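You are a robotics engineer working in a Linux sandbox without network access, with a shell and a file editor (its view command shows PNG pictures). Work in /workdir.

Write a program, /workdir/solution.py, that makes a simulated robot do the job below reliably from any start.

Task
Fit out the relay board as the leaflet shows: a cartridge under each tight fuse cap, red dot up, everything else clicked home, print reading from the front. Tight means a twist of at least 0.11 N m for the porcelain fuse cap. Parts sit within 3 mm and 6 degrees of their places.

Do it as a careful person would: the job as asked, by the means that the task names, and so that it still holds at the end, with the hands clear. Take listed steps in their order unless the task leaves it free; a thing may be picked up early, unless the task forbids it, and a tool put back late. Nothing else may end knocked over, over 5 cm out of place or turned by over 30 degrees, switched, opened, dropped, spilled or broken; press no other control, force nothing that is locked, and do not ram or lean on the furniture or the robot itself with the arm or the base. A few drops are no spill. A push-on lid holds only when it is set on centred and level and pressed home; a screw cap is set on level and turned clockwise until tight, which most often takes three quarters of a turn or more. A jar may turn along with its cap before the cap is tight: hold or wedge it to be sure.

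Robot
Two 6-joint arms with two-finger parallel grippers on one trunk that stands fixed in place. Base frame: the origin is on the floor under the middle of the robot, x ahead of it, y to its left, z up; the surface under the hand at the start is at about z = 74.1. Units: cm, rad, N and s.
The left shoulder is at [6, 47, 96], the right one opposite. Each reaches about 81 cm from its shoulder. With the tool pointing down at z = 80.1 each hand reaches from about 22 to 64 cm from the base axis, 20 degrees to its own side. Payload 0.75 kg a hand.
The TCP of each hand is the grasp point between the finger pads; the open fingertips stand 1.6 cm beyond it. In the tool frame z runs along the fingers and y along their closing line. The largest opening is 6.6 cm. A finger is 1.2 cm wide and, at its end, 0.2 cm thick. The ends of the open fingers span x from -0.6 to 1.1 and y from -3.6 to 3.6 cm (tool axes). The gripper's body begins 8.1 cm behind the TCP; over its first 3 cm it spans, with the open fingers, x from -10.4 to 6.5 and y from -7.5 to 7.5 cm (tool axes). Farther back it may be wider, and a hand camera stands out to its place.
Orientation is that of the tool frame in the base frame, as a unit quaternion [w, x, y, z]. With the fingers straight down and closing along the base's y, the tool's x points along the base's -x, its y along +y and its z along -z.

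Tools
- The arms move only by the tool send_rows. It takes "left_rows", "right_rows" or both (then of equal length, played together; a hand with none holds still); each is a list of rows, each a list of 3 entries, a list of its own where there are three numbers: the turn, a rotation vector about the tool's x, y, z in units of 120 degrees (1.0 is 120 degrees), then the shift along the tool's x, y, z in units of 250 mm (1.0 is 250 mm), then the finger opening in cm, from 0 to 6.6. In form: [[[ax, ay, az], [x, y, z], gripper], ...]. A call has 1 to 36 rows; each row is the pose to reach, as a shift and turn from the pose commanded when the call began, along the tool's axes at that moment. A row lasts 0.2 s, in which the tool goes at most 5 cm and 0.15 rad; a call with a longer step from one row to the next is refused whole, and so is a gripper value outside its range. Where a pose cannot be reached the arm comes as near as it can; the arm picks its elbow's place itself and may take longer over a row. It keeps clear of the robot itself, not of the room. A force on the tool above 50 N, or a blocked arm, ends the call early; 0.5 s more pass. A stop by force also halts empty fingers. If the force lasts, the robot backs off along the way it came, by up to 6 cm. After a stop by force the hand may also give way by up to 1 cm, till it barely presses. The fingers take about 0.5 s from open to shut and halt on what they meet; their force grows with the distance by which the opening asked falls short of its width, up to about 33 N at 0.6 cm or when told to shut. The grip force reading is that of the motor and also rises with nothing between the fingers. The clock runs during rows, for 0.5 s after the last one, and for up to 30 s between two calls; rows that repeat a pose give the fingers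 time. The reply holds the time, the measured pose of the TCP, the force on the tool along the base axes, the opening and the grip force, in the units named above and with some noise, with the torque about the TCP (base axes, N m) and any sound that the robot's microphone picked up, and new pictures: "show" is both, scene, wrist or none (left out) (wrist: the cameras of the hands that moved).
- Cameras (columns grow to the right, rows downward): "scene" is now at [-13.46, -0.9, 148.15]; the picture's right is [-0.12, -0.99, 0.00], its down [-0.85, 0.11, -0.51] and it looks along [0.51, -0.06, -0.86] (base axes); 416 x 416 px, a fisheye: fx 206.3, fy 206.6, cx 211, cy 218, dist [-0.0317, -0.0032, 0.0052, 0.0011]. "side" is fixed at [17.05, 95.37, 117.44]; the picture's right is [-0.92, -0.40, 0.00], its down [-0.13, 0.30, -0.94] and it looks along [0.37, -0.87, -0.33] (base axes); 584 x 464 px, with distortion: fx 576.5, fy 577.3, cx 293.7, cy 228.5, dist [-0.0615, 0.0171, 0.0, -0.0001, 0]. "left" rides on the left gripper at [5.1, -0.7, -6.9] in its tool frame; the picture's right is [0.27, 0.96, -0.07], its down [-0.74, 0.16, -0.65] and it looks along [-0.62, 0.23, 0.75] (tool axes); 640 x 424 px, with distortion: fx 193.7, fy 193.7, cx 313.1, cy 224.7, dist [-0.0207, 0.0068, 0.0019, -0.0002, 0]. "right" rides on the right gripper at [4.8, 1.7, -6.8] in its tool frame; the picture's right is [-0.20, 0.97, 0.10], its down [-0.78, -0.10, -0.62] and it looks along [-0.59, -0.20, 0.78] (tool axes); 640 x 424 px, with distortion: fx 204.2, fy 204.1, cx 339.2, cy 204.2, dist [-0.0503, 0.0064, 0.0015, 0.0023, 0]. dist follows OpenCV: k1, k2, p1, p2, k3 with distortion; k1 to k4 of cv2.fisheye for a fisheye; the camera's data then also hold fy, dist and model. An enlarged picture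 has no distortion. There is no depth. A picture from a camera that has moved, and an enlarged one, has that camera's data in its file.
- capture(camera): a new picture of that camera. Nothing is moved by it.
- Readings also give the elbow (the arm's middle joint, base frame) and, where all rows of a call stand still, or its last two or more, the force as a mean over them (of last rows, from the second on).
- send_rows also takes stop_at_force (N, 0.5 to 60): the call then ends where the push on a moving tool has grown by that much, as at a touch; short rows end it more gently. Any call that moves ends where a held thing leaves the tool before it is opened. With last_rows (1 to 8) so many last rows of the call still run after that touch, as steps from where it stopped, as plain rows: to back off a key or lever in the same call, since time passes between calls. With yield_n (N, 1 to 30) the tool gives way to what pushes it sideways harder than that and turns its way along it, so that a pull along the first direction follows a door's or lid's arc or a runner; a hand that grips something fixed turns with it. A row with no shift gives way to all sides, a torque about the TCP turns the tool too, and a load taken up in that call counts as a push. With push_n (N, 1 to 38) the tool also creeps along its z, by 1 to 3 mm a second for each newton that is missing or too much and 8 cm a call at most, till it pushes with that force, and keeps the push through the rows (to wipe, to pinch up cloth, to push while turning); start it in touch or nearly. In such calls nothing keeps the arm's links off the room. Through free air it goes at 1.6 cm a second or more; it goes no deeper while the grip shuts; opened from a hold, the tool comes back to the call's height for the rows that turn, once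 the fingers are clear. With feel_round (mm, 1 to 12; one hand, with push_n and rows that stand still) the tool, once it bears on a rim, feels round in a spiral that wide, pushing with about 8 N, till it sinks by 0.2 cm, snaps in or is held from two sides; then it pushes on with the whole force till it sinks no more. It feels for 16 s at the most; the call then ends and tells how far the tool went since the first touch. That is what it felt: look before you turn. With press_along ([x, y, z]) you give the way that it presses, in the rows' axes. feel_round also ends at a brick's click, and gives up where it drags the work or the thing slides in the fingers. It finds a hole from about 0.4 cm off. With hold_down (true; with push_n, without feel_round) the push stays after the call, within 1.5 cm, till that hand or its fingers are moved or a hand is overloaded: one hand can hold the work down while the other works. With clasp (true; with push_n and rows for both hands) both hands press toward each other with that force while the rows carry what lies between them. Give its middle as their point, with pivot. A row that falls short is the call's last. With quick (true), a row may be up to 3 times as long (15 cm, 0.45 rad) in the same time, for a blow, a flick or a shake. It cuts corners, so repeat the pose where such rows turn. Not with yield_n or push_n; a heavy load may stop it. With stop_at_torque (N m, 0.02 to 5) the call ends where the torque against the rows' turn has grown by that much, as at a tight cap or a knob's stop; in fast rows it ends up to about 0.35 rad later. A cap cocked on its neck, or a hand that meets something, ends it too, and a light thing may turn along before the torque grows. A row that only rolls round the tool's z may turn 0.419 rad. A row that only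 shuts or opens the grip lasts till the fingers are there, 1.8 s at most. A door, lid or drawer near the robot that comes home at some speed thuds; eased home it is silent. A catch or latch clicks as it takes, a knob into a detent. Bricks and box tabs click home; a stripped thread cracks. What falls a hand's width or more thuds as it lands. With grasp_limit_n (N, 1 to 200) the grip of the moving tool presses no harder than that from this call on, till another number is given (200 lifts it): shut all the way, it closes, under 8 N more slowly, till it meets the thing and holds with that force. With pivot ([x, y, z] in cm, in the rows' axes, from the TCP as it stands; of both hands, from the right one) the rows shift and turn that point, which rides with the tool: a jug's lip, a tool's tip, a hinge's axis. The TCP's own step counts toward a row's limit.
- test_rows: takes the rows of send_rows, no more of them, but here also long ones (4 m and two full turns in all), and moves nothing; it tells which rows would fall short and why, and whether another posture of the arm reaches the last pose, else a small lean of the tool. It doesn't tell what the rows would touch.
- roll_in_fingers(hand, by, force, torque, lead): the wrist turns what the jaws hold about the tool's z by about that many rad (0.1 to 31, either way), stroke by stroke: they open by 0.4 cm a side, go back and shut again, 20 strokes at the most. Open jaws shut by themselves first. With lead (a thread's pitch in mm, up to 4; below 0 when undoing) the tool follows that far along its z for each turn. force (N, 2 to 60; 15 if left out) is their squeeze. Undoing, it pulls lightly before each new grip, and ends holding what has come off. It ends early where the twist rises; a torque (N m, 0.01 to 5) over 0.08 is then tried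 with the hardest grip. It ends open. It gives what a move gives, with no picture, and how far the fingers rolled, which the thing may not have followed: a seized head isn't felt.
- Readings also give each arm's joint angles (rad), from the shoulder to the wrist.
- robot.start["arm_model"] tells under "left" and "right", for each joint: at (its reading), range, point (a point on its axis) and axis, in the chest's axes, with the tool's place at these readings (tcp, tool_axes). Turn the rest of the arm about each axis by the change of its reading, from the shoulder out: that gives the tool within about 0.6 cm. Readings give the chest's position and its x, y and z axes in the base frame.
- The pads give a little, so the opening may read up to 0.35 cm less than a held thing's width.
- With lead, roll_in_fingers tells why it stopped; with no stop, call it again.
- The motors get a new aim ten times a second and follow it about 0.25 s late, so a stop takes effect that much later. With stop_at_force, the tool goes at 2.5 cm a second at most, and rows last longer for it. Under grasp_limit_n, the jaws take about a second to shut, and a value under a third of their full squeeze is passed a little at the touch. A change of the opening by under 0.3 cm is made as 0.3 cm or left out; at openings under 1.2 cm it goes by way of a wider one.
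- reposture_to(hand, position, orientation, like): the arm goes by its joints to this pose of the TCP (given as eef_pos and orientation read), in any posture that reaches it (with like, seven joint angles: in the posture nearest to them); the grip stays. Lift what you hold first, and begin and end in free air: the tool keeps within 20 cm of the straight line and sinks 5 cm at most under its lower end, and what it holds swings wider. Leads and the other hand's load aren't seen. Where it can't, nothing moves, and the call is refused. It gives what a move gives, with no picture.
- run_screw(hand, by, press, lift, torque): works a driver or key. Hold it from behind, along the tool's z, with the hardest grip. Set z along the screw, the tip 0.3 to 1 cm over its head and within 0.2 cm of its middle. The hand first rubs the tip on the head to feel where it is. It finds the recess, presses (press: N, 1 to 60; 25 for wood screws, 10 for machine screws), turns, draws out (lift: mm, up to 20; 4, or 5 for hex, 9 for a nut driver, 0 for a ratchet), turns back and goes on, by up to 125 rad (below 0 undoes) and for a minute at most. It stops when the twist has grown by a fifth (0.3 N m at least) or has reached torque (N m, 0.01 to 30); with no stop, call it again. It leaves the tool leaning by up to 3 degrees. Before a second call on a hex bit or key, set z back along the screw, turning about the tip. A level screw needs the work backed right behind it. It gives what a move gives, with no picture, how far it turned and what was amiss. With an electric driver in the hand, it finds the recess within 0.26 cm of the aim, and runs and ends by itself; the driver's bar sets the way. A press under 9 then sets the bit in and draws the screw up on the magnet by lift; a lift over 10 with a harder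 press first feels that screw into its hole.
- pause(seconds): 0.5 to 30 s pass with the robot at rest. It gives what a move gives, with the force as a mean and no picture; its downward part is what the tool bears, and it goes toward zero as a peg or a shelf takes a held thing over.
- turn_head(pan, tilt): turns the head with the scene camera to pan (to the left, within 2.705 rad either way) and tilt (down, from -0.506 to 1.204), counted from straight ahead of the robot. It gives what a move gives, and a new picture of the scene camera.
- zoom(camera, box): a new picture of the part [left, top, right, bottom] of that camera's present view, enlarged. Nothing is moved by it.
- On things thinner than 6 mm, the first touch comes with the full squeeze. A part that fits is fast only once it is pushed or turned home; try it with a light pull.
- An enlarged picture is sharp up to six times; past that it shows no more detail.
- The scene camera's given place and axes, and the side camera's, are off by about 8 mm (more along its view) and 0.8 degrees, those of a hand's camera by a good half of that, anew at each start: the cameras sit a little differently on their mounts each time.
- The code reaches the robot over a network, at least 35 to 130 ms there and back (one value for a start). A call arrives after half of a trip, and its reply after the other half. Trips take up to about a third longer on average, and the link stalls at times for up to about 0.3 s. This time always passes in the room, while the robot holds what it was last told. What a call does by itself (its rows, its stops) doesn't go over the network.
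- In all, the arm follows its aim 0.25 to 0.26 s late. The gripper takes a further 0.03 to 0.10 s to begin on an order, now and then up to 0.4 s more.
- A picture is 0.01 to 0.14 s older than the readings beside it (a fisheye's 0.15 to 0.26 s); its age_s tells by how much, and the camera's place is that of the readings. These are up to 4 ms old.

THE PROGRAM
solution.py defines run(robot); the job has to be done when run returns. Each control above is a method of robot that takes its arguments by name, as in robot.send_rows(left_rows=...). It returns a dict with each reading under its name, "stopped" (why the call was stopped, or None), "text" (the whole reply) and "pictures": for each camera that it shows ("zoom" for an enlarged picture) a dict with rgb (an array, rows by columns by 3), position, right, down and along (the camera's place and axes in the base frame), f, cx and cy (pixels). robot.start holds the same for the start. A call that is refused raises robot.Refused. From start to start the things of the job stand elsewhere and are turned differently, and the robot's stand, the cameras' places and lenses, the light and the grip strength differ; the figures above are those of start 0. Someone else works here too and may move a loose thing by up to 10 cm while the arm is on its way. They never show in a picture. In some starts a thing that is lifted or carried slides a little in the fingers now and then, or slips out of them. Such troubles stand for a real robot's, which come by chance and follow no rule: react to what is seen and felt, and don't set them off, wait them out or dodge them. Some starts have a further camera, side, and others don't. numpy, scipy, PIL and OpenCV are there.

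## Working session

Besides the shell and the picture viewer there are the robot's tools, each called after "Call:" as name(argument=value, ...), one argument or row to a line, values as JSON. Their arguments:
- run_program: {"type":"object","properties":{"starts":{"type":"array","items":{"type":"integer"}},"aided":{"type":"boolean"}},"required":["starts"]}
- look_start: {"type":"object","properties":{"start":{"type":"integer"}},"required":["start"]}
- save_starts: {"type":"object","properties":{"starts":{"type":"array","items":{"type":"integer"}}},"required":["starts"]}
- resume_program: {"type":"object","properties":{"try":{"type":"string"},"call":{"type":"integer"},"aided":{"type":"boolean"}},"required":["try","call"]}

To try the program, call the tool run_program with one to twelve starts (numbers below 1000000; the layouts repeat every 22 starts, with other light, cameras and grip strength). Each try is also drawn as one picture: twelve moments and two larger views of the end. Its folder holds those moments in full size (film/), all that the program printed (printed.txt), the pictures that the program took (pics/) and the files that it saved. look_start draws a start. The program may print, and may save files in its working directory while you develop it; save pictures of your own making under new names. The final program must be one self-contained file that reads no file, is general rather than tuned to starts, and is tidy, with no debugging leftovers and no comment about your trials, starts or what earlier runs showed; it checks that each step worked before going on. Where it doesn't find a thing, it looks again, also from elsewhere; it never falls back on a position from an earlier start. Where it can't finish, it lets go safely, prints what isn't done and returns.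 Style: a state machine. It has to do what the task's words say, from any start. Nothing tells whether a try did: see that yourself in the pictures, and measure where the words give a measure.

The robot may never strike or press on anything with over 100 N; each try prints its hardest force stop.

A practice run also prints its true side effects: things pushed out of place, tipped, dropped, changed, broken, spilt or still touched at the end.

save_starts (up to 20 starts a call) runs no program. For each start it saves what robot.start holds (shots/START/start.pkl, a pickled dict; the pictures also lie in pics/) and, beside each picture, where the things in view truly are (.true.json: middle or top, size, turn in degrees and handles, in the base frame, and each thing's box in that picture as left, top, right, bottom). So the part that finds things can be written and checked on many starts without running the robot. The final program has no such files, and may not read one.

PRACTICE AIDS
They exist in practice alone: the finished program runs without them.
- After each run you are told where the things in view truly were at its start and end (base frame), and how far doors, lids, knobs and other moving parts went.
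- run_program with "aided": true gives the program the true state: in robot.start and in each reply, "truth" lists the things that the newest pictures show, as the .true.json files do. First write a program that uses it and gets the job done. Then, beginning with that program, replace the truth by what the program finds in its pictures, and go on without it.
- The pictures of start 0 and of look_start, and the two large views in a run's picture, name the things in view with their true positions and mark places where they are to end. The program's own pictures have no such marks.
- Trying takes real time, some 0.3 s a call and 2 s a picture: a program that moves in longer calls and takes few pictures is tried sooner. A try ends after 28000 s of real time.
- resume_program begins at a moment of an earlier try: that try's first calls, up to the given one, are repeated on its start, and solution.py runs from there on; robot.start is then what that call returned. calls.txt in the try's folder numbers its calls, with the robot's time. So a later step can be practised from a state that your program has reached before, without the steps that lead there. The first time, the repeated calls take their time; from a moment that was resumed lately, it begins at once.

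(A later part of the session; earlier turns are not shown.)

```bash
cd /workdir && grep -E "inspect|hold|SETBACK|VERD|ident|seen" runs/031_start51/log.txt | cut -c1-130 | head -8; sed -n 326,395p runs/029_start54/log.txt | grep -E "^#|SETBACK|ident|seen" | cut -c1-120 | grep -vE "choose|fasten|press|insert|align"
```

```text
  ident 0.87 orange relay [43.22 47.92 75.46] [42.28 48.57 75.66] lean 25
  ident 0.78 orange relay [47.83 48.55 75.46] [48.06 48.9  77.44] lean 85
  ident 1.19 orange relay [48.75  7.29 77.52] [48.82  7.7  77.27] lean 119
  ident 0.53 orange relay [65.38 40.43 74.82] [61.64 41.7  75.5 ] lean 151
  ident 0.57 orange relay [59.52 -3.63 77.52] [57.55 -6.62 78.7 ] lean 167
  ident 0.62 orange relay [ 40.4  -34.18  74.82] [ 39.05 -34.23  76.54] lean 155
#1149 t2364 r1775 inspect orange relay stage left cost 9.75 tilt -63 [50.63  8.11]
  seen 1.14 [-0.4 1.0 0.2 0.3 -0.2 0.2] sure, lean 119
#855 t1637 r1819 search
  ident 0.52 blue relay [43.06 19.77 78.99] [39.41 18.63 84.22] lean 31
  ident 1.40 blue relay [52.08 12.51 78.99] [53.87 13.18 77.48] lean 74
#868 t1717 r2082 inspect blue relay stage left cost 9.66 tilt 75 [52.82 14.67]
  seen 1.28 [2.0 -0.1 -1.0 -0.3 0.5 -0.3] sure, lean 74
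#871 t1759 r2101 take
SETBACK the hand does not get to its place
#892 t1776 r2116 recover
#895 t1780 r2118 survey
#906 t1785 r2147 survey
#916 t1785 r2176 survey
#926 t1785 r2195 inspect orange relay fit left cost 0.88 tilt 5 [35.74 26.58]
  seen 1.68 [-0.5 1.3 0.0 0.0 0.0 1.0] lean 0
#928 t1813 r2200 take
#935 t1822 r2205 carry
SETBACK DROPPED at row 13
#936 t1825 r2207 recover
#939 t1829 r2208 survey
#950 t1834 r2271 inspect orange relay fit left cost 0.88 tilt 5 [33.55 12.19]
  seen 1.69 [-0.4 0.1 0.0 0.0 0.0 0.9] lean 0
#952 t1861 r2282 take
#957 t1868 r2286 carry
#973 t1889 r2305 release
#978 t1895 r2308 verify
#980 t1895 r2323 search
  ident 0.08 orange relay [34.57 12.52 76.29] [34.14 13.13 78.1 ] lean 132
  ident 1.12 orange relay [46.08  7.78 78.99] [46.67  8.7  78.12] lean 123
  ident 0.52 orange relay [67.39 41.54 76.29] [67.99 42.91 76.84] lean 156
#997 t2014 r2493 survey
#1008 t2048 r2542 inspect duct cover stage right cost 9.02 tilt 0 [ 58.49 -27.05]
  seen 1.43 [0.0 -0.3 0.0 0.0 0.0 -0.0] lean 0
#1010 t2073 r2552 take
#1018 t2082 r2557 carry
SETBACK DROPPED at row 5
#1019 t2084 r2559 recover
#1022 t2088 r2561 survey
```

```bash
cd /workdir && python - <<'E'
import sys;sys.path.insert(0,'dev')
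from ed import *
ed('h','< 0.3 + self.move.grasp.slack','< (0.3 if self.move.purpose == "fit" else 0.8)')
E
python dev/build.py dev/dbg.py dev/stop.py 029_start54:895
```

```text
(no output)
```

Call:
resume_program(
  try="029_start54",
  call=895,
)

```text
start 54: the program ran to its end; ended at 2003 s after 176 calls; force stops 0; side effects: none; picture: runs/032_start54/film.png
truly, at the start (base frame, cm): fuse cartridge middle [45.2, 25.3, 77.1], turned -132.0 degrees; fuse cartridge middle [50.6, 22.0, 77.1], turned -75.0 degrees; fuse cartridge middle [54.4, 27.1, 77.1], turned -60.0 degrees; porcelain fuse cap middle [66.4, 22.1, 76.7], turned -95.0 degrees; porcelain fuse cap middle [64.6, 31.4, 76.7], turned -34.0 degrees; porcelain fuse cap middle [67.1, 39.8, 76.7], turned -19.0 degrees; blue plug-in relay middle [44.8, 19.8, 76.7], turned -111.0 degrees; orange plug-in relay middle [34.0, 11.9, 76.7], turned -28.0 degrees; orange plug-in relay middle [36.4, 26.3, 76.7], turned -61.0 degrees; blue plug-in relay middle [55.7, 22.9, 76.7], turned -66.0 degrees; plug-in timer middle [33.0, -11.4, 77.9], turned -67.0 degrees; plug-in timer middle [32.4, -22.4, 77.9], turned -137.0 degrees; auxiliary contact block middle [42.4, -18.6, 76.5], turned -57.0 degrees; green terminal block middle [49.4, 36.8, 76.2], turned -52.0 degrees; orange terminal block middle [30.1, 34.6, 76.2], turned -106.0 degrees; duct cover middle [58.3, -27.8, 75.4], turned -86.0 degrees
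truly, at the end (base frame, cm): fuse cartridge middle [58.3, 9.5, 79.0], turned 152.0 degrees; fuse cartridge middle [58.4, 15.1, 79.0], turned -105.0 degrees; fuse cartridge middle [58.2, 4.0, 79.0], turned -137.0 degrees; porcelain fuse cap middle [58.3, 9.5, 79.9], turned 81.0 degrees; porcelain fuse cap middle [58.4, 15.1, 79.9], turned 166.0 degrees; porcelain fuse cap middle [58.3, 4.0, 79.9], turned 116.0 degrees; blue plug-in relay middle [50.5, 15.2, 78.8], turned -91.0 degrees; orange plug-in relay middle [50.4, 5.2, 78.7], turned -91.0 degrees; orange plug-in relay middle [50.5, 10.2, 78.7], turned -91.0 degrees; blue plug-in relay middle [50.4, 0.2, 78.7], turned -91.0 degrees; plug-in timer middle [58.1, -8.5, 79.9], turned -91.0 degrees; plug-in timer middle [50.3, -8.4, 79.9], turned -91.0 degrees; auxiliary contact block middle [58.2, -2.0, 83.3], turned -91.0 degrees; green terminal block middle [49.4, 36.8, 76.2], turned -52.0 degrees; orange terminal block middle [30.1, 34.6, 76.2], turned -106.0 degrees; duct cover middle [58.3, -27.8, 75.4], turned -86.0 degrees
Not done: duct cover 1 of 2.
Not done: duct cover 2 of 2.
Not done: green terminal block 1 of 1.
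Not done: orange terminal block 1 of 1.
```

```bash
cd /workdir && grep -E "inspect|hold|SETBACK|VERD|ident|seen|search|survey" runs/032_start54/log.txt | cut -c1-120 | head -60
```

```text
#898 t1781 r1164 survey
#909 t1787 r1180 inspect blue relay stage left cost 10.28 tilt 0 [52.84 14.63]
  seen 0.99 [0.7 0.3 0.0 0.3 0.3 -0.2] sure, lean 75
  hold [-0.1 0.1 -0.1 -0.0 -0.0 -0.0] 0.18 0.23 w 3.81 3.80
  hold [-0.2 0.2 0.0 -0.0 0.0 -0.1] 0.20 0.21 w 3.81 3.80
#927 t1824 r1206 inspect blue relay stage left cost 2.14 tilt 55 [32.  19.9]
  seen 1.41 [0.0 -12.7 2.1 -32.9 -0.0 0.0] lean 90
#929 t1830 r1210 inspect blue relay stage left cost 3.22 tilt 55 [30.75 19.68]
  seen 1.68 [0.0 0.3 0.0 -0.3 -0.0 -0.0] lean 90
  hold [-0.3 0.0 -0.2 -0.1 0.1 0.1] 0.49 0.56 w 2.37 2.49
  hold [-0.3 -0.4 -0.2 -0.1 0.1 0.0] 0.42 0.47 w 2.37 2.49
#945 t1857 r1231 inspect blue relay fit left cost 1.85 tilt 35 [27. -6.]
  seen 1.44 [0.4 0.8 -0.0 -0.0 -0.0 0.2] lean 0
  hold [0.1 -0.7 -0.0 -0.1 -0.2 0.0] 0.56 0.57 w 2.37 2.49
  hold [0.1 0.4 0.4 -0.0 0.0 0.0] 0.62 0.65 w 2.37 2.49
  VERDICT blue relay ok [-0.05 -0.11 -0.27 -0.08 -0.15 -0.02] 0.61 True
#988 t1903 r1268 inspect orange relay fit left cost 0.88 tilt 5 [35.74 26.58]
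  seen 1.70 [-0.6 1.2 0.0 0.0 -0.0 0.6] lean 0
  hold [0.1 0.1 -0.5 -0.0 -0.1 0.1] 0.65 0.68 w 1.82 1.93
  hold [-0.1 0.4 0.1 -0.1 -0.1 0.0] 0.64 0.62 w 1.82 1.93
  VERDICT orange relay ok [-0.11 -0.14  0.44  0.02  0.02  0.22] 0.68 True
#1018 t1942 r1299 inspect orange relay fit left cost 1.28 tilt 20 [33.55 12.19]
  seen 1.64 [7.3 9.3 0.0 -0.0 -0.0 0.3] lean 0
#1020 t1946 r1302 inspect orange relay fit left cost 1.28 tilt 20 [34.63 12.72]
  seen 1.67 [-0.1 -0.1 0.0 -0.0 0.0 0.6] lean 0
  hold [0.0 -0.0 0.1 -0.1 0.1 -0.0] 0.68 0.69 w 1.82 1.93
  hold [-0.2 -0.2 -0.0 -0.0 0.0 -0.1] 0.70 0.70 w 1.82 1.93
  VERDICT orange relay ok [-0.19 -0.16 -0.24  0.56 -0.12 -0.06] 0.72 True
```

```bash
cd /workdir; grep -E "ident [1-2]\.[2-9].*duct cover" runs/02[6-9]*/log.txt | cut -c1-140; cat tmp/d8.py; python - <<'E'
import sys;sys.path.insert(0,'dev')
from lib import *
S=module('h')
R=pickle.load(open('tmp/ident.pkl','rb'));print(type(R),len(R));k=list(R)[:2];print(k, R[k[0]] if isinstance(R,dict) else '')
E
```

```text
runs/028_start41/log.txt:  ident 1.60 duct cover [32.04  0.16 74.09] [32.03  0.1  74.13] lean 1
runs/028_start41/log.txt:  ident 1.60 duct cover [32.03  0.1  74.13] [32.04  0.09 74.09] lean 1
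runs/028_start41/log.txt:  ident 1.59 duct cover [32.04  0.09 74.09] [32.04  0.1  74.06] lean 1
runs/028_start41/log.txt:  ident 1.59 duct cover [32.04  0.1  74.06] [32.03  0.11 74.08] lean 0
runs/028_start41/log.txt:  ident 1.60 duct cover [32.03  0.11 74.08] [32.05  0.08 74.07] lean 2
runs/028_start41/log.txt:  ident 1.61 duct cover [32.05  0.08 74.07] [32.04  0.11 74.07] lean 1
runs/028_start41/log.txt:  ident 1.60 duct cover [32.04  0.11 74.07] [32.03  0.1  74.11] lean 1
runs/028_start41/log.txt:  ident 1.61 duct cover [32.03  0.1  74.11] [32.03  0.11 74.1 ] lean 1
runs/028_start41/log.txt:  ident 1.59 duct cover [32.03  0.11 74.1 ] [32.04  0.1  74.08] lean 1
runs/028_start41/log.txt:  ident 1.59 duct cover [32.04  0.1  74.08] [32.03  0.09 74.1 ] lean 1
runs/028_start41/log.txt:  ident 1.59 duct cover [32.03  0.09 74.1 ] [32.04  0.1  74.1 ] lean 1
runs/028_start41/log.txt:  ident 1.58 duct cover [32.04  0.1  74.1 ] [32.05  0.11 74.05] lean 1
runs/028_start41/log.txt:  ident 1.60 duct cover [32.05  0.11 74.05] [32.05  0.09 74.07] lean 1
runs/028_start41/log.txt:  ident 1.59 duct cover [32.05  0.09 74.07] [32.04  0.09 74.07] lean 1
runs/028_start41/log.txt:  ident 1.60 duct cover [32.04  0.09 74.07] [32.04  0.11 74.11] lean 1
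runs/028_start41/log.txt:  ident 1.59 duct cover [32.04  0.11 74.11] [32.04  0.1  74.07] lean 1
runs/028_start41/log.txt:  ident 1.59 duct cover [32.04  0.1  74.07] [32.04  0.11 74.06] lean 1
runs/028_start41/log.txt:  ident 1.61 duct cover [32.04  0.11 74.06] [32.04  0.09 74.1 ] lean 1
runs/028_start41/log.txt:  ident 1.60 duct cover [32.04  0.09 74.1 ] [32.04  0.11 74.1 ] lean 1
runs/028_start41/log.txt:  ident 1.60 duct cover [32.04  0.11 74.1 ] [32.03  0.12 74.08] lean 1
runs/028_start41/log.txt:  ident 1.59 duct cover [32.03  0.12 74.08] [32.04  0.09 74.1 ] lean 1
runs/028_start41/log.txt:  ident 1.59 duct cover [32.04  0.09 74.1 ] [32.04  0.09 74.08] lean 1
runs/028_start41/log.txt:  ident 1.59 duct cover [32.04  0.09 74.08] [32.03  0.11 74.08] lean 1
runs/028_start41/log.txt:  ident 1.58 duct cover [32.03  0.11 74.08] [32.06  0.11 74.07] lean 1
runs/028_start41/log.txt:  ident 1.60 duct cover [32.06  0.11 74.07] [32.05  0.09 74.08] lean 1
runs/028_start41/log.txt:  ident 1.61 duct cover [32.05  0.09 74.08] [32.04  0.09 74.07] lean 1
runs/028_start46/log.txt:  ident 1.64 duct cover [ 55.05 -24.67  73.82] [ 55.04 -24.64  73.84] lean 0
runs/029_start51/log.txt:  ident 1.35 duct cover [32.  24.  73.9] [32.04 23.76 73.87] lean 1
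import sys;sys.path.insert(0,'/workdir/dev')
from cases import *
from multiprocessing import Pool
S=module('h');C=cases(S);G=pickle.load(open('tmp/ident.pkl','rb'))
def one(i):
    d=C[i];S,j=job_at(d.run,d.n-1);b=j.bench;b.mishaps=[];k=b.kinds[d.kind];p=S.Part(k,G[i][1]);b.parts.append(p);o=[];t=time.time();m0=p.middle;l=S.lean_of(p.place)/S.DEG
    b.clutter=[c for c in b.clutter if np.linalg.norm((c[1][:3,3]-m0)[:2])>4 or c[0].high[2]>20]
    for n in range(7):
        m=S.plan_move(b,j.arms,p,b.open_seats(k)[0]) or next(filter(None,S.plan_clearing(b,j.arms,p)),None)
        if not m: o.append('NONE');break
        o.append('%s%s%s%.0f'%('' if m.part is p else 'x',m.purpose[0],m.grasp.arm.name[0].upper(),m.cost));m.part.place=m.goal
        if m.purpose=='fit': break
    return '%d:%s t%.0f %s %s'%(i,k.name.split()[-1][:4] if d.kind<7 else 'term',l,(m0-(0,0,b.table)).round(1) if not o[-1][0]=='f' else '',' '.join(o))
print(' | '.join(Pool(2).map(one,list(map(int,sys.argv[1:])) or [i for i in G if i!=18],1)))
<class 'dict'> 49
[0, 1] (np.True_, array([[ 0.06, -0.56,  0.83, 49.31],
       [ 0.1 , -0.82, -0.56, 34.04],
       [ 0.99,  0.11,  0.  , 75.86],
       [ 0.  ,  0.  ,  0.  ,  1.  ]]))
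```

```bash
cd /workdir && cat dev/cases.py; python - <<'E'
import sys;sys.path.insert(0,'dev')
from cases import *
S=module('h');C=cases(S);G=pickle.load(open('tmp/ident.pkl','rb'))
for i,d in enumerate(C):
    if d.kind==6: print(i,d.run,d.n,d.t and d.t.get('centre'), i in G and ('%.0f'%(S.lean_of(G[i][1])/S.DEG),G[i][0]))
E
grep -B3 -A12 "DROPPED" runs/02[69]*/log.txt | grep -E "inspect duct|DROPPED" | grep -A1 -B1 duct | wc -l; for f in runs/02[69]*/log.txt; do awk -v f=$f '/inspect/{k=$5 $6} /SETBACK/&&k=="ductcover"{print f,NR,$0}' $f; done | cut -c1-100
```

```text
from lib import *
def cases(S,pre='027'):
    out=[]
    for r in sorted(glob.glob(f'/workdir/runs/{pre}*')):
        r=os.path.basename(r)
        for d in snaps(r,S):
            if hasattr(d,'fingers'): d.run=r;d.i=len(out);out.append(d)
    return out
3 027_start10 257 [54.1, -2.7, 77.3] ('76', np.False_)
8 027_start11 244 [46.1, 17.8, 79.5] ('6', np.True_)
24 027_start13 328 None False
27 027_start14 217 None False
35 027_start15 317 None False
42 027_start16 260 None False
48 027_start17 289 [35.2, 7.6, 74.7] ('174', np.True_)
53 027_start18 266 None False
59 027_start19 242 [35.8, 3.1, 75.6] ('27', np.True_)
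69 027_start20 304 [55.7, 4.0, 75.7] ('30', np.False_)
75 027_start21 332 None False
40
runs/026_start24/log.txt 490 SETBACK DROPPED at row 6
runs/026_start25/log.txt 508 SETBACK DROPPED at row 7
runs/026_start25/log.txt 533 SETBACK the hand does not get to its place
runs/026_start25/log.txt 553 SETBACK the hand does not get to its place
runs/026_start25/log.txt 563 SETBACK the hand does not get to its place
runs/026_start25/log.txt 577 SETBACK the hand does not get to its place
runs/026_start25/log.txt 594 SETBACK the hand does not get to its place
runs/026_start25/log.txt 604 SETBACK the hand does not get to its place
runs/026_start25/log.txt 607 SETBACK stopped in row 1 (left hand): the force on the tool passed its 
runs/026_start25/log.txt 638 SETBACK a pose is out of reach
runs/026_start25/log.txt 703 SETBACK a pose is out of reach
runs/026_start25/log.txt 707 SETBACK a pose is out of reach
runs/026_start25/log.txt 711 SETBACK a pose is out of reach
runs/026_start25/log.txt 715 SETBACK a pose is out of reach
runs/026_start25/log.txt 719 SETBACK a pose is out of reach
runs/026_start25/log.txt 723 SETBACK a pose is out of reach
runs/026_start25/log.txt 727 SETBACK a pose is out of reach
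runs/026_start25/log.txt 731 SETBACK a pose is out of reach
runs/026_start25/log.txt 735 SETBACK a pose is out of reach
runs/026_start25/log.txt 739 SETBACK a pose is out of reach
runs/026_start25/log.txt 743 SETBACK a pose is out of reach
runs/026_start25/log.txt 747 SETBACK a pose is out of reach
runs/026_start25/log.txt 751 SETBACK a pose is out of reach
runs/026_start25/log.txt 755 SETBACK a pose is out of reach
runs/026_start25/log.txt 759 SETBACK a pose is out of reach
runs/026_start25/log.txt 763 SETBACK a pose is out of reach
runs/026_start25/log.txt 767 SETBACK a pose is out of reach
runs/026_start25/log.txt 771 SETBACK stopped in row 7 (left hand): the force on the tool changed by 
runs/026_start32/log.txt 523 SETBACK DROPPED at row 8
runs/026_start32/log.txt 594 SETBACK a pose is out of reach
runs/026_start32/log.txt 600 SETBACK a pose is out of reach
runs/026_start32/log.txt 606 SETBACK a pose is out of reach
runs/026_start32/log.txt 612 SETBACK a pose is out of reach
runs/026_start32/log.txt 618 SETBACK a pose is out of reach
runs/026_start32/log.txt 624 SETBACK a pose is out of reach
runs/026_start32/log.txt 630 SETBACK a pose is out of reach
runs/026_start32/log.txt 636 SETBACK a pose is out of reach
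runs/026_start32/log.txt 642 SETBACK a pose is out of reach
runs/026_start32/log.txt 648 SETBACK a pose is out of reach
runs/026_start32/log.txt 654 SETBACK a pose is out of reach
runs/026_start32/log.txt 660 SETBACK a pose is out of reach
runs/026_start32/log.txt 666 SETBACK a pose is out of reach
runs/026_start32/log.txt 672 SETBACK a pose is out of reach
runs/026_start32/log.txt 678 SETBACK a pose is out of reach
runs/026_start32/log.txt 684 SETBACK a pose is out of reach
runs/026_start32/log.txt 690 SETBACK a pose is out of reach
runs/026_start32/log.txt 696 SETBACK a pose is out of reach
runs/026_start32/log.txt 702 SETBACK a pose is out of reach
runs/026_start32/log.txt 708 SETBACK a pose is out of reach
runs/026_start32/log.txt 714 SETBACK a pose is out of reach
runs/026_start32/log.txt 720 SETBACK a pose is out of reach
runs/026_start32/log.txt 726 SETBACK a pose is out of reach
runs/026_start33/log.txt 498 SETBACK a pose is out of reach
runs/026_start33/log.txt 502 SETBACK a pose is out of reach
runs/026_start33/log.txt 506 SETBACK a pose is out of reach
runs/026_start33/log.txt 510 SETBACK a pose is out of reach
runs/026_start33/log.txt 514 SETBACK a pose is out of reach
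runs/026_start33/log.txt 518 SETBACK a pose is out of reach
runs/026_start33/log.txt 522 SETBACK a pose is out of reach
runs/026_start33/log.txt 526 SETBACK a pose is out of reach
runs/026_start33/log.txt 530 SETBACK a pose is out of reach
runs/026_start33/log.txt 534 SETBACK a pose is out of reach
runs/026_start33/log.txt 538 SETBACK a pose is out of reach
runs/026_start33/log.txt 542 SETBACK a pose is out of reach
runs/026_start33/log.txt 546 SETBACK a pose is out of reach
runs/026_start33/log.txt 550 SETBACK a pose is out of reach
runs/026_start33/log.txt 554 SETBACK a pose is out of reach
runs/026_start33/log.txt 558 SETBACK a pose is out of reach
runs/026_start33/log.txt 611 SETBACK the hand does not get to its place
runs/026_start33/log.txt 730 SETBACK the hand does not get to its place
runs/026_start33/log.txt 734 SETBACK a pose is out of reach
runs/026_start33/log.txt 738 SETBACK a pose is out of reach
runs/026_start33/log.txt 742 SETBACK a pose is out of reach
runs/026_start33/log.txt 746 SETBACK a pose is out of reach
runs/026_start33/log.txt 750 SETBACK a pose is out of reach
runs/026_start33/log.txt 754 SETBACK a pose is out of reach
runs/026_start33/log.txt 758 SETBACK a pose is out of reach
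runs/026_start33/log.txt 762 SETBACK a pose is out of reach
runs/026_start33/log.txt 765 SETBACK a pose is out of reach
runs/029_start47/log.txt 454 SETBACK DROPPED at row 5
runs/029_start48/log.txt 490 SETBACK DROPPED at row 5
runs/029_start50/log.txt 479 SETBACK DROPPED at row 8
runs/029_start51/log.txt 425 SETBACK DROPPED at row 10
runs/029_start52/log.txt 372 SETBACK DROPPED at row 14
runs/029_start54/log.txt 392 SETBACK DROPPED at row 5
runs/029_start54/log.txt 417 SETBACK the hand does not get to its place
runs/029_start54/log.txt 553 SETBACK the hand does not get to its place
runs/029_start54/log.txt 584 SETBACK the hand does not get to its place
runs/029_start55/log.txt 429 SETBACK DROPPED at row 8
```

```bash
cd /workdir && python - <<'E'
import sys;sys.path.insert(0,'dev')
from ed import *
ed('g','''def plan_drag(''','''def tippings(part, picks, obstacles):
    """Moves that stand a flat part on an edge, leaning so that it tips onto its foot when it is let go."""
    picks = [pick for pick in picks if np.isfinite(pick[0])]
    picks = list({(grasp.arm, grasp.pose[:3, :3].tobytes()): (cost, grasp, spin) for cost, grasp, spin in picks[::-1]}.values())
    for lean, axis in itertools.product((25, 45, 60), np.eye(3)[:2]):
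        tip = pose(turn=lean * DEG * axis)
        for spot in free_spots(part.kind, [shift(z=-apply(tip, part.kind.shape.points)[:, 2].min()) @ tip], obstacles)[::2]:
            move = move_to(spot, part, picks, obstacles)
            yield dataclasses.replace(move, cost=move.cost + DETOUR + (lean / 30) ** 2, purpose="tip")


def plan_drag(''')
edfun('g','plan_righting','''
def plan_righting(bench, arms, part):
    """Standing a fallen part up, or laying it on a side where that can be done; else getting it into the open."""
    kind, obstacles = part.kind, bench.obstacles(part)
    upright, *sides, top = kind.rests()
    grasps = side_grasps(kind, range(-175, 180, 10), arms, bench.scale) + end_grasps(kind.shape, arms)
    picks, stands = best_picks(part, grasps, obstacles), free_spots(kind, [upright], obstacles)
    if picks[0][0] > 2 * DETOUR and not kind.is_round:
        picks = sorted([*picks, *askew_picks(part, arms, obstacles)], key=first)
    standing = suited(picks, kind, upright)
    moves = [move_to(spot, part, standing, obstacles) for spot in stands]
    if kind.is_slender and not cheapest(moves):
        moves += tippings(part, picks, obstacles)
    elif not kind.is_slender and all(move.cost > 2 * DETOUR for move in moves):
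        grasps = side_grasps(kind, (-55, -45, -35, 35, 45, 55), arms, bench.scale)
        sequels = [(min([np.inf] + [rate(grasp, kind, spot, obstacles)[0] for spot in stands[::5]]), None) for grasp in grasps]
        for rest in sides:
            moves += detours(part, suited(picks, kind, rest), suited(ranked(grasps, sequels), kind, rest), rest, obstacles)
    if not cheapest(moves) and part.place[2, 2] < 0:
        sequels = [(grasp.cost, grasp, None) for grasp in side_grasps(kind, (-135, 135), arms, bench.scale)]
        moves += detours(part, suited(picks, kind, top), suited(sequels, kind, top), top, obstacles)
    return cheapest(moves) or plan_drag(arms, part, obstacles)
''')
ed('h','''        return self.verify if self.move.purpose == "fit" else self.choose
''','''        return {"fit": self.verify, "stage": self.choose, "tip": self.survey}[self.move.purpose]
''')
E
cat > tmp/p5.py <<'E'
import sys;sys.path.insert(0,'/workdir/dev')
from cases import *
S=module('h');C=cases(S);G=pickle.load(open('tmp/ident.pkl','rb'))
def show(S,j,p):
    t=time.time();m=S.plan_righting(j.bench,j.arms,p);print(p.middle,'lean %.0f'%(S.lean_of(p.place)/S.DEG),'%.0fs'%(time.time()-t),m and (m.purpose,m.grasp.arm.name,round(m.cost,1),round(m.grasp.width,1),'goal',m.goal[:3,3],round(S.lean_of(m.goal)/S.DEG),'tool',m.start[2,:3],(m.goal@m.grasp.pose)[2,:3]))
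for i in (48,3,59,69):
    d=C[i];S,j=job_at(d.run,d.n-1);b=j.bench;b.mishaps=[];k=b.kinds[d.kind];p=S.Part(k,G[i][1]);b.parts.append(p)
    b.clutter=[c for c in b.clutter if np.linalg.norm((c[1][:3,3]-p.middle)[:2])>4 or c[0].high[2]>20];show(S,j,p)
S,j=job_at('029_start53',1004);b=j.bench;p=b.loose(b.kinds[6])[0]
for r in p.kind.rests()[1:]:
    for xy,yaw in(((32,5),0),((32,5),90),((48,-18),40),((55,36),130)):
        p.place=S.pose((*xy,b.table),(0,0,yaw*S.DEG))@r;show(S,j,p)
E
python tmp/p5.py; grep -n "^#" runs/027_start17/log.txt | tail -22 | cut -c1-100
```

```text
[35.39  7.75 74.58] lean 174 1s ('tip', 'left', np.float64(16.4), np.float64(3.0), 'goal', array([27.  , -6.  , 79.27]), 60, 'tool', array([ 0.49, -0.04, -0.87]), array([-1.  ,  0.  , -0.09]))
[53.5  -1.99 77.31] lean 76 2s ('tip', 'right', np.float64(21.3), np.float64(1.1), 'goal', array([27.  , 12.  , 80.45]), 60, 'tool', array([-0.5 ,  0.15, -0.85]), array([ 0.7 ,  0.5 , -0.52]))
[36.05  2.94 75.61] lean 27 1s ('stage', 'right', np.float64(2.3), np.float64(3.2), 'goal', array([32.  , -6.  , 73.46]), 0, 'tool', array([-0.02,  0.44, -0.9 ]), array([ 0.09,  0.  , -1.  ]))
[56.39  4.02 75.5 ] lean 30 2s ('drag', 'left', np.float64(23.2), 2.5, 'goal', array([49.96, 17.51, 76.03]), 19, 'tool', array([-0.62,  0.  , -0.79]), array([-0.28,  0.  , -0.96]))
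[32.    5.   76.15] lean 90 1s ('tip', 'left', np.float64(10.4), np.float64(1.2), 'goal', array([ 32.  , -12.  ,  80.89]), 60, 'tool', array([ 0.26,  0.  , -0.97]), array([-0.84,  0.5 , -0.22]))
[32.    5.   76.15] lean 90 1s ('tip', 'right', np.float64(10.0), np.float64(1.2), 'goal', array([32.  , 12.  , 80.89]), 60, 'tool', array([ 0.5 , -0.  , -0.87]), array([-0.75, -0.5 , -0.43]))
[ 48.   -18.    76.15] lean 90 0s ('tip', 'right', np.float64(10.4), np.float64(1.2), 'goal', array([ 32.  , -12.  ,  80.89]), 60, 'tool', array([ 0.26,  0.  , -0.97]), array([-0.84,  0.5 , -0.22]))
[55.   36.   76.15] lean 90 1s ('tip', 'left', np.float64(10.1), np.float64(1.2), 'goal', array([32.  , 18.  , 80.89]), 60, 'tool', array([ 0.5 ,  0.  , -0.87]), array([-0.75,  0.5 , -0.43]))
[32.    5.   75.15] lean 180 2s None
[32.    5.   75.15] lean 180 2s None
[ 48.   -18.    75.15] lean 180 2s None
[55.   36.   75.15] lean 180 2s None
128:#303 t574 r1650 inspect timer fit right cost 0.99 tilt 40 [ 41.73 -16.92]
130:#305 t610 r1668 take
131:#309 t617 r1671 carry
133:#311 t621 r1674 recover
134:#313 t625 r1676 survey
136:#324 t630 r2176 choose
137:#324 t630 r2176 collect
144:#333 t689 r2207 choose
145:#333 t689 r2217 inspect fuse cap fit left cost 6.31 tilt 35 [61.08 35.14]
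147:#335 t697 r2223 take
148:#339 t703 r2227 carry
150:#341 t709 r2232 recover
151:#343 t712 r2234 survey
153:#354 t718 r2684 choose
154:#354 t718 r2684 collect
161:#363 t780 r2712 choose
162:#363 t780 r2712 inspect orange terminal block fit left cost 1.18 tilt 10 [46.94 35.34]
164:#365 t786 r2717 take
165:#373 t796 r2722 carry
168:#375 t801 r2725 recover
169:#377 t804 r2726 survey
171:#388 t809 r3021 choose
```

```bash
cd /workdir && python - <<'E'
import sys;sys.path.insert(0,'dev')
from ed import *
ed('g','''    low, high = sides.min() + 0.45, sides.max() - 0.25
''','''    low, high = (-0.15, kind.holds[0].height) if kind.is_slender else (sides.min() + 0.45, sides.max() - 0.25)
''')
ed('g','cost=move.cost + DETOUR + (lean / 30) ** 2,','cost=move.cost + (lean / 30) ** 2 + spot[2, 3] - obstacles.table,')
E
python tmp/p5.py | sed 's/np.float64//g;s/array//g'; grep -n "^#" runs/027_start17/log.txt | grep -B3 -A3 "#28[0-9]" | cut -c1-100
```

```text
[35.39  7.75 74.58] lean 174 1s ('tip', 'left', (16.8), (3.0), 'goal', ([27.  , -6.  , 79.27]), 60, 'tool', ([ 0.49, -0.04, -0.87]), ([-1.  ,  0.  , -0.09]))
[53.5  -1.99 77.31] lean 76 2s ('tip', 'right', (22.9), (1.1), 'goal', ([27.  ,  6.  , 76.01]), 60, 'tool', ([-0.5 ,  0.15, -0.85]), ([-0.52,  0.5 , -0.7 ]))
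[36.05  2.94 75.61] lean 27 1s ('stage', 'right', (2.3), (3.2), 'goal', ([32.  , -6.  , 73.46]), 0, 'tool', ([-0.02,  0.44, -0.9 ]), ([ 0.09,  0.  , -1.  ]))
[56.39  4.02 75.5 ] lean 30 2s ('drag', 'left', (23.2), 2.5, 'goal', ([49.96, 17.51, 76.03]), 19, 'tool', ([-0.62,  0.  , -0.79]), ([-0.28,  0.  , -0.96]))
[32.    5.   76.15] lean 90 1s ('tip', 'left', (9.1), (1.2), 'goal', ([32.  , -6.  , 75.94]), 60, 'tool', ([-0.,  0., -1.]), ([-0.  ,  0.5 , -0.87]))
[32.    5.   76.15] lean 90 1s ('tip', 'left', (9.1), (1.2), 'goal', ([32.  , -6.  , 75.94]), 60, 'tool', ([-0.,  0., -1.]), ([-0.  ,  0.5 , -0.87]))
[ 48.   -18.    76.15] lean 90 0s ('tip', 'right', (9.1), (1.2), 'goal', ([ 32.  , -18.  ,  75.94]), 60, 'tool', ([-0.,  0., -1.]), ([-0.  ,  0.5 , -0.87]))
[55.   36.   76.15] lean 90 1s ('tip', 'left', (9.1), (1.2), 'goal', ([32.  , -6.  , 75.94]), 60, 'tool', ([-0.,  0., -1.]), ([-0.  ,  0.5 , -0.87]))
[32.    5.   75.15] lean 180 1s ('stage', 'left', (9.4), (3.2), 'goal', ([32.  ,  0.  , 75.72]), 180, 'tool', ([ 0.09, -0.  , -1.  ]), ([ 0.09,  0.  , -1.  ]))
[32.    5.   75.15] lean 180 1s ('tip', 'right', (16.5), (3.2), 'goal', ([32.  ,  0.  , 80.89]), 60, 'tool', ([ 0.57,  0.  , -0.82]), ([-1.  ,  0.  , -0.09]))
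[ 48.   -18.    75.15] lean 180 1s ('stage', 'right', (9.4), (3.2), 'goal', ([ 32.  , -12.  ,  75.72]), 180, 'tool', ([ 0.09, -0.  , -1.  ]), ([ 0.09, -0.  , -1.  ]))
[55.   36.   75.15] lean 180 1s ('tip', 'left', (18.9), (3.2), 'goal', ([32.  , 12.  , 80.89]), 60, 'tool', ([ 0.57, -0.  , -0.82]), ([-1.  ,  0.  , -0.09]))
109:#265 t480 r1000 carry
111:#267 t487 r1006 recover
112:#269 t490 r1008 survey
114:#280 t496 r1280 choose
115:#280 t496 r1280 collect
122:#289 t556 r1314 choose
123:#289 t556 r1320 inspect timer fit right cost 0.99 tilt 40 [ 35.59 -11.06]
125:#292 t568 r1330 survey
127:#303 t574 r1648 choose
128:#303 t574 r1650 inspect timer fit right cost 0.99 tilt 40 [ 41.73 -16.92]
```

```bash
cd /workdir && cat > tmp/p6.py <<'E'
import sys;sys.path.insert(0,'/workdir/dev')
from lib import *
S,j=job_at('029_start53',1004);b=j.bench;p=b.loose(b.kinds[6])[0];rng=np.random.default_rng(0)
for r in p.kind.rests()[1:]:
  o=[]
  for i in range(12):
    while 1:
        xy=rng.uniform((24,-35),(66,50));p.place=S.pose((*xy,b.table),(0,0,rng.uniform(0,6.3)))@r
        if b.obstacles(p).clearance(S.apply(S.shift(z=1)@p.place,p.kind.shape.hull()))>.3: break
    s='%.0f,%.0f:'%tuple(xy)
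    for n in range(5):
        m=S.plan_righting(b,j.arms,p)
        if not m: s+='NONE';break
        s+=m.purpose[0]+'%.0f'%m.cost;p.place=m.goal
        if m.purpose=='tip': break
    o.append(s)
  print(*o)
E
python tmp/p6.py
cat > dev/only.py <<'E'
LIMIT=3000
Job.open_seats=lambda s:[(k,x) for k in s.bench.kinds[6:7] for x in s.bench.open_seats(k)]
_mis=Bench.missing
Bench.missing=lambda s,k:_mis(s,k)*k.is_slender
_res=restore
def restore(j,*a):
    _res(j,*a);j.attempts.clear();j.searches.clear();j.setbacks=0;j.bench.mishaps=[];return j.survey
E
python dev/build.py dev/dbg.py dev/only.py 027_start17:289
```

```text
63,34:t10 60,-32:t9 31,38:t9 29,22:t9 34,40:t9 38,-22:t9 41,-18:t9 32,45:t9 28,18:t9 63,47:t10 60,48:t9 30,48:t9
58,44:t22 49,37:t22 37,-12:t16 64,44:s11t22 48,-18:s9t16 32,22:t23 27,7:s10t22 31,-2:s9t16 54,-28:t19 56,43:t22 27,-29:t16 28,14:t22
```

Call:
resume_program(
  try="027_start17",
  call=289,
)

```text
start 17: the program ran to its end; ended at 850 s after 164 calls; force stops 0; side effects: none; picture: runs/033_start17/film.png
truly, at the start (base frame, cm): fuse cartridge middle [48.1, 23.5, 75.8], turned -101.0 degrees; fuse cartridge middle [52.8, 24.6, 75.8], turned -79.0 degrees; fuse cartridge middle [48.5, 30.4, 75.8], turned -56.0 degrees; porcelain fuse cap middle [61.8, 26.8, 75.3], turned -84.0 degrees; porcelain fuse cap middle [61.2, 34.8, 75.3], turned -49.0 degrees; porcelain fuse cap middle [60.5, 41.5, 75.3], turned 6.0 degrees; blue plug-in relay middle [37.2, 21.7, 75.3], turned 76.0 degrees; orange plug-in relay middle [32.1, 16.9, 75.3], turned -83.0 degrees; orange plug-in relay middle [35.8, 36.9, 75.3], turned 178.0 degrees; blue plug-in relay middle [43.2, 29.6, 75.3], turned 120.0 degrees; plug-in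 timer middle [35.3, -11.3, 76.6], turned -81.0 degrees; plug-in timer middle [41.4, -17.2, 76.6], turned -109.0 degrees; auxiliary contact block middle [51.1, -16.0, 75.1], turned -94.0 degrees; green terminal block middle [42.0, 38.6, 74.8], turned -75.0 degrees; orange terminal block middle [47.1, 35.2, 74.8], turned -3.0 degrees; duct cover middle [59.2, -24.7, 73.9], turned -69.0 degrees
truly, at the end (base frame, cm): fuse cartridge middle [58.6, 6.2, 77.7], turned 6.0 degrees; fuse cartridge middle [49.1, 45.3, 74.3], turned -76.0 degrees; fuse cartridge middle [58.7, 12.0, 77.7], turned -113.0 degrees; porcelain fuse cap middle [61.8, 26.8, 75.3], turned -84.0 degrees; porcelain fuse cap middle [61.2, 34.8, 75.3], turned -49.0 degrees; porcelain fuse cap middle [60.5, 41.5, 75.3], turned 6.0 degrees; blue plug-in relay middle [37.2, 21.7, 75.3], turned 76.0 degrees; orange plug-in relay middle [47.8, 15.2, 76.8], turned 131.0 degrees; orange plug-in relay middle [35.8, 36.9, 75.3], turned 178.0 degrees; blue plug-in relay middle [43.2, 29.6, 75.3], turned 120.0 degrees; plug-in timer middle [35.3, -11.3, 76.6], turned -81.0 degrees; plug-in timer middle [41.4, -17.2, 76.6], turned -109.0 degrees; auxiliary contact block middle [51.1, -16.0, 75.1], turned -94.0 degrees; green terminal block middle [42.0, 38.6, 74.8], turned -75.0 degrees; orange terminal block middle [47.1, 35.2, 74.8], turned -3.0 degrees; duct cover middle [35.2, 7.6, 74.7], turned 9.0 degrees
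Not done: duct cover 1 of 2.
Not done: duct cover 2 of 2.
```

```bash
cd /workdir && grep -E "inspect|hold|SETBACK|VERD|ident|seen|search|survey|Error" runs/033_start17/log.txt | cut -c1-120 | head -60
```

```text
#292 t558 r301 survey
#303 t563 r317 inspect duct cover drag right cost 15.76 tilt 42 [ 68.88 -21.77]
  seen 1.75 [12.1 -12.3 0.0 -0.0 -0.0 0.6] lean 0
#305 t579 r325 inspect duct cover drag right cost 18.06 tilt 44 [ 70.09 -20.73]
  seen 1.51 [5.9 -19.8 -0.1 -0.0 -0.0 0.2] lean 0
#307 t581 r327 inspect duct cover drag right cost 36.81 tilt 46 [ 72.36 -18.3 ]
  seen 1.79 [0.4 -1.3 -0.0 0.0 -0.0 -0.1] lean 1
#314 t595 r335 survey
#325 t600 r346 inspect duct cover drag right cost 29.21 tilt 47 [ 70.27 -17.56]
  seen 1.80 [-13.5 -1.6 -0.0 -0.0 0.0 0.0] lean 1
#327 t612 r352 inspect duct cover drag right cost 20.98 tilt 45 [ 70.07 -19.02]
  seen 1.79 [-0.1 -1.3 -0.0 0.0 0.0 -0.3] lean 1
#334 t625 r361 survey
#345 t630 r373 inspect duct cover stage right cost 8.13 tilt 5 [ 58.65 -23.07]
  seen 1.63 [-0.4 -0.3 0.0 -0.0 -0.0 -0.0] lean 0
  hold [-0.3 0.1 0.6 -0.1 -0.1 0.2] 0.86 0.86 w 2.92 3.01
  hold [1.9 0.0 1.8 -0.2 -5.6 -0.0] 0.67 0.94 w 2.92 3.01
#368 t670 r398 inspect duct cover fit left cost 1.32 tilt 5 [32.  0.]
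  seen 1.37 [-1.4 -2.9 0.0 0.0 -0.0 3.9] lean 0
SETBACK the duct cover is not between the fingers
#381 t696 r412 survey
#392 t702 r429 search
  ident 1.48 duct cover [32.49  3.18 74.8 ] [32.03 -0.14 74.89] lean 92
#397 t729 r460 inspect duct cover tip left cost 9.31 tilt -0 [32.52 -0.37]
  seen 1.46 [0.2 0.1 0.5 -0.1 -0.5 -0.2] sure, lean 92
  hold [-0.0 0.0 -0.1 -0.0 0.1 0.0] 0.28 0.35 w 0.67 1.10
  hold [0.2 -6.6 -0.7 -0.2 -0.5 1.7] 0.30 0.65 w 0.67 1.10
#424 t780 r490 survey
#435 t786 r502 survey
#445 t786 r512 search
  ident 1.51 duct cover [29.2  10.15 74.8 ] [26.45 12.17 73.98] lean 178
```

```bash
cd /workdir && tail -32 runs/033_start17/log.txt | cut -c1-150; python tmp/v1.py 4 033_start17:355 033_start17:359 033_start17:369 033_start17:398 033_start17:412 033_start17:416; grep -n "^#" runs/033_start17/log.txt | sed -n 18,40p | cut -c1-60
```

```text
#368 t670 r398 inspect duct cover fit left cost 1.32 tilt 5 [32.  0.]
  seen 1.37 [-1.4 -2.9 0.0 0.0 -0.0 3.9] lean 0
#371 t683 r405 take
SETBACK the duct cover is not between the fingers
#379 t693 r410 recover
#381 t696 r412 survey
 missing [('duct cover', np.int64(1))]
#392 t702 r429 choose
#392 t702 r429 search
  ident 1.48 duct cover [32.49  3.18 74.8 ] [32.03 -0.14 74.89] lean 92
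#397 t729 r459 choose
#397 t729 r460 inspect duct cover tip left cost 9.31 tilt -0 [32.52 -0.37]
  seen 1.46 [0.2 0.1 0.5 -0.1 -0.5 -0.2] sure, lean 92
#399 t750 r469 take
#412 t764 r476 carry
  hold [-0.0 0.0 -0.1 -0.0 0.1 0.0] 0.28 0.35 w 0.67 1.10
#414 t768 r481 set_down
  bring 0.80 at 0.75 [-0.26  0.9 ] F [ 0.5 -0.5 -0.7]
  hold [0.2 -6.6 -0.7 -0.2 -0.5 1.7] 0.30 0.65 w 0.67 1.10
  push 1 h -0.29 [-0.04 -0.97  1.39  0.04  0.12  0.05] F [-1.05  1.33  0.64]
#421 t776 r488 release
#424 t780 r490 survey
 missing []
#435 t786 r502 choose
#435 t786 r502 survey
 missing []
#445 t786 r511 choose
#445 t786 r512 search
  ident 1.51 duct cover [29.2  10.15 74.8 ] [26.45 12.17 73.98] lean 178
#452 t823 r543 choose
#452 t823 r547 finish
#453 t850 r558 report
033_start17:355 0.9728589062663513 [640 422]
033_start17:359 0.9728589062663513 [640 422]
033_start17:369 0.9728589062663513 [640 422]
033_start17:398 0.9728589062663513 [640 422]
033_start17:412 0.9728589062663513 [640 422]
033_start17:416 0.9728589062663513 [640 422]
29:#347 t642 r378 take
30:#359 t654 r384 carry
32:#361 t660 r390 set_down
36:#365 t665 r395 release
37:#368 t670 r398 choose
38:#368 t670 r398 inspect duct cover fit left cost 1.32 tilt
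40:#371 t683 r405 take
42:#379 t693 r410 recover
43:#381 t696 r412 survey
45:#392 t702 r429 choose
46:#392 t702 r429 search
48:#397 t729 r459 choose
49:#397 t729 r460 inspect duct cover tip left cost 9.31 tilt
51:#399 t750 r469 take
52:#412 t764 r476 carry
54:#414 t768 r481 set_down
58:#421 t776 r488 release
59:#424 t780 r490 survey
61:#435 t786 r502 choose
62:#435 t786 r502 survey
64:#445 t786 r511 choose
65:#445 t786 r512 search
67:#452 t823 r543 choose
```

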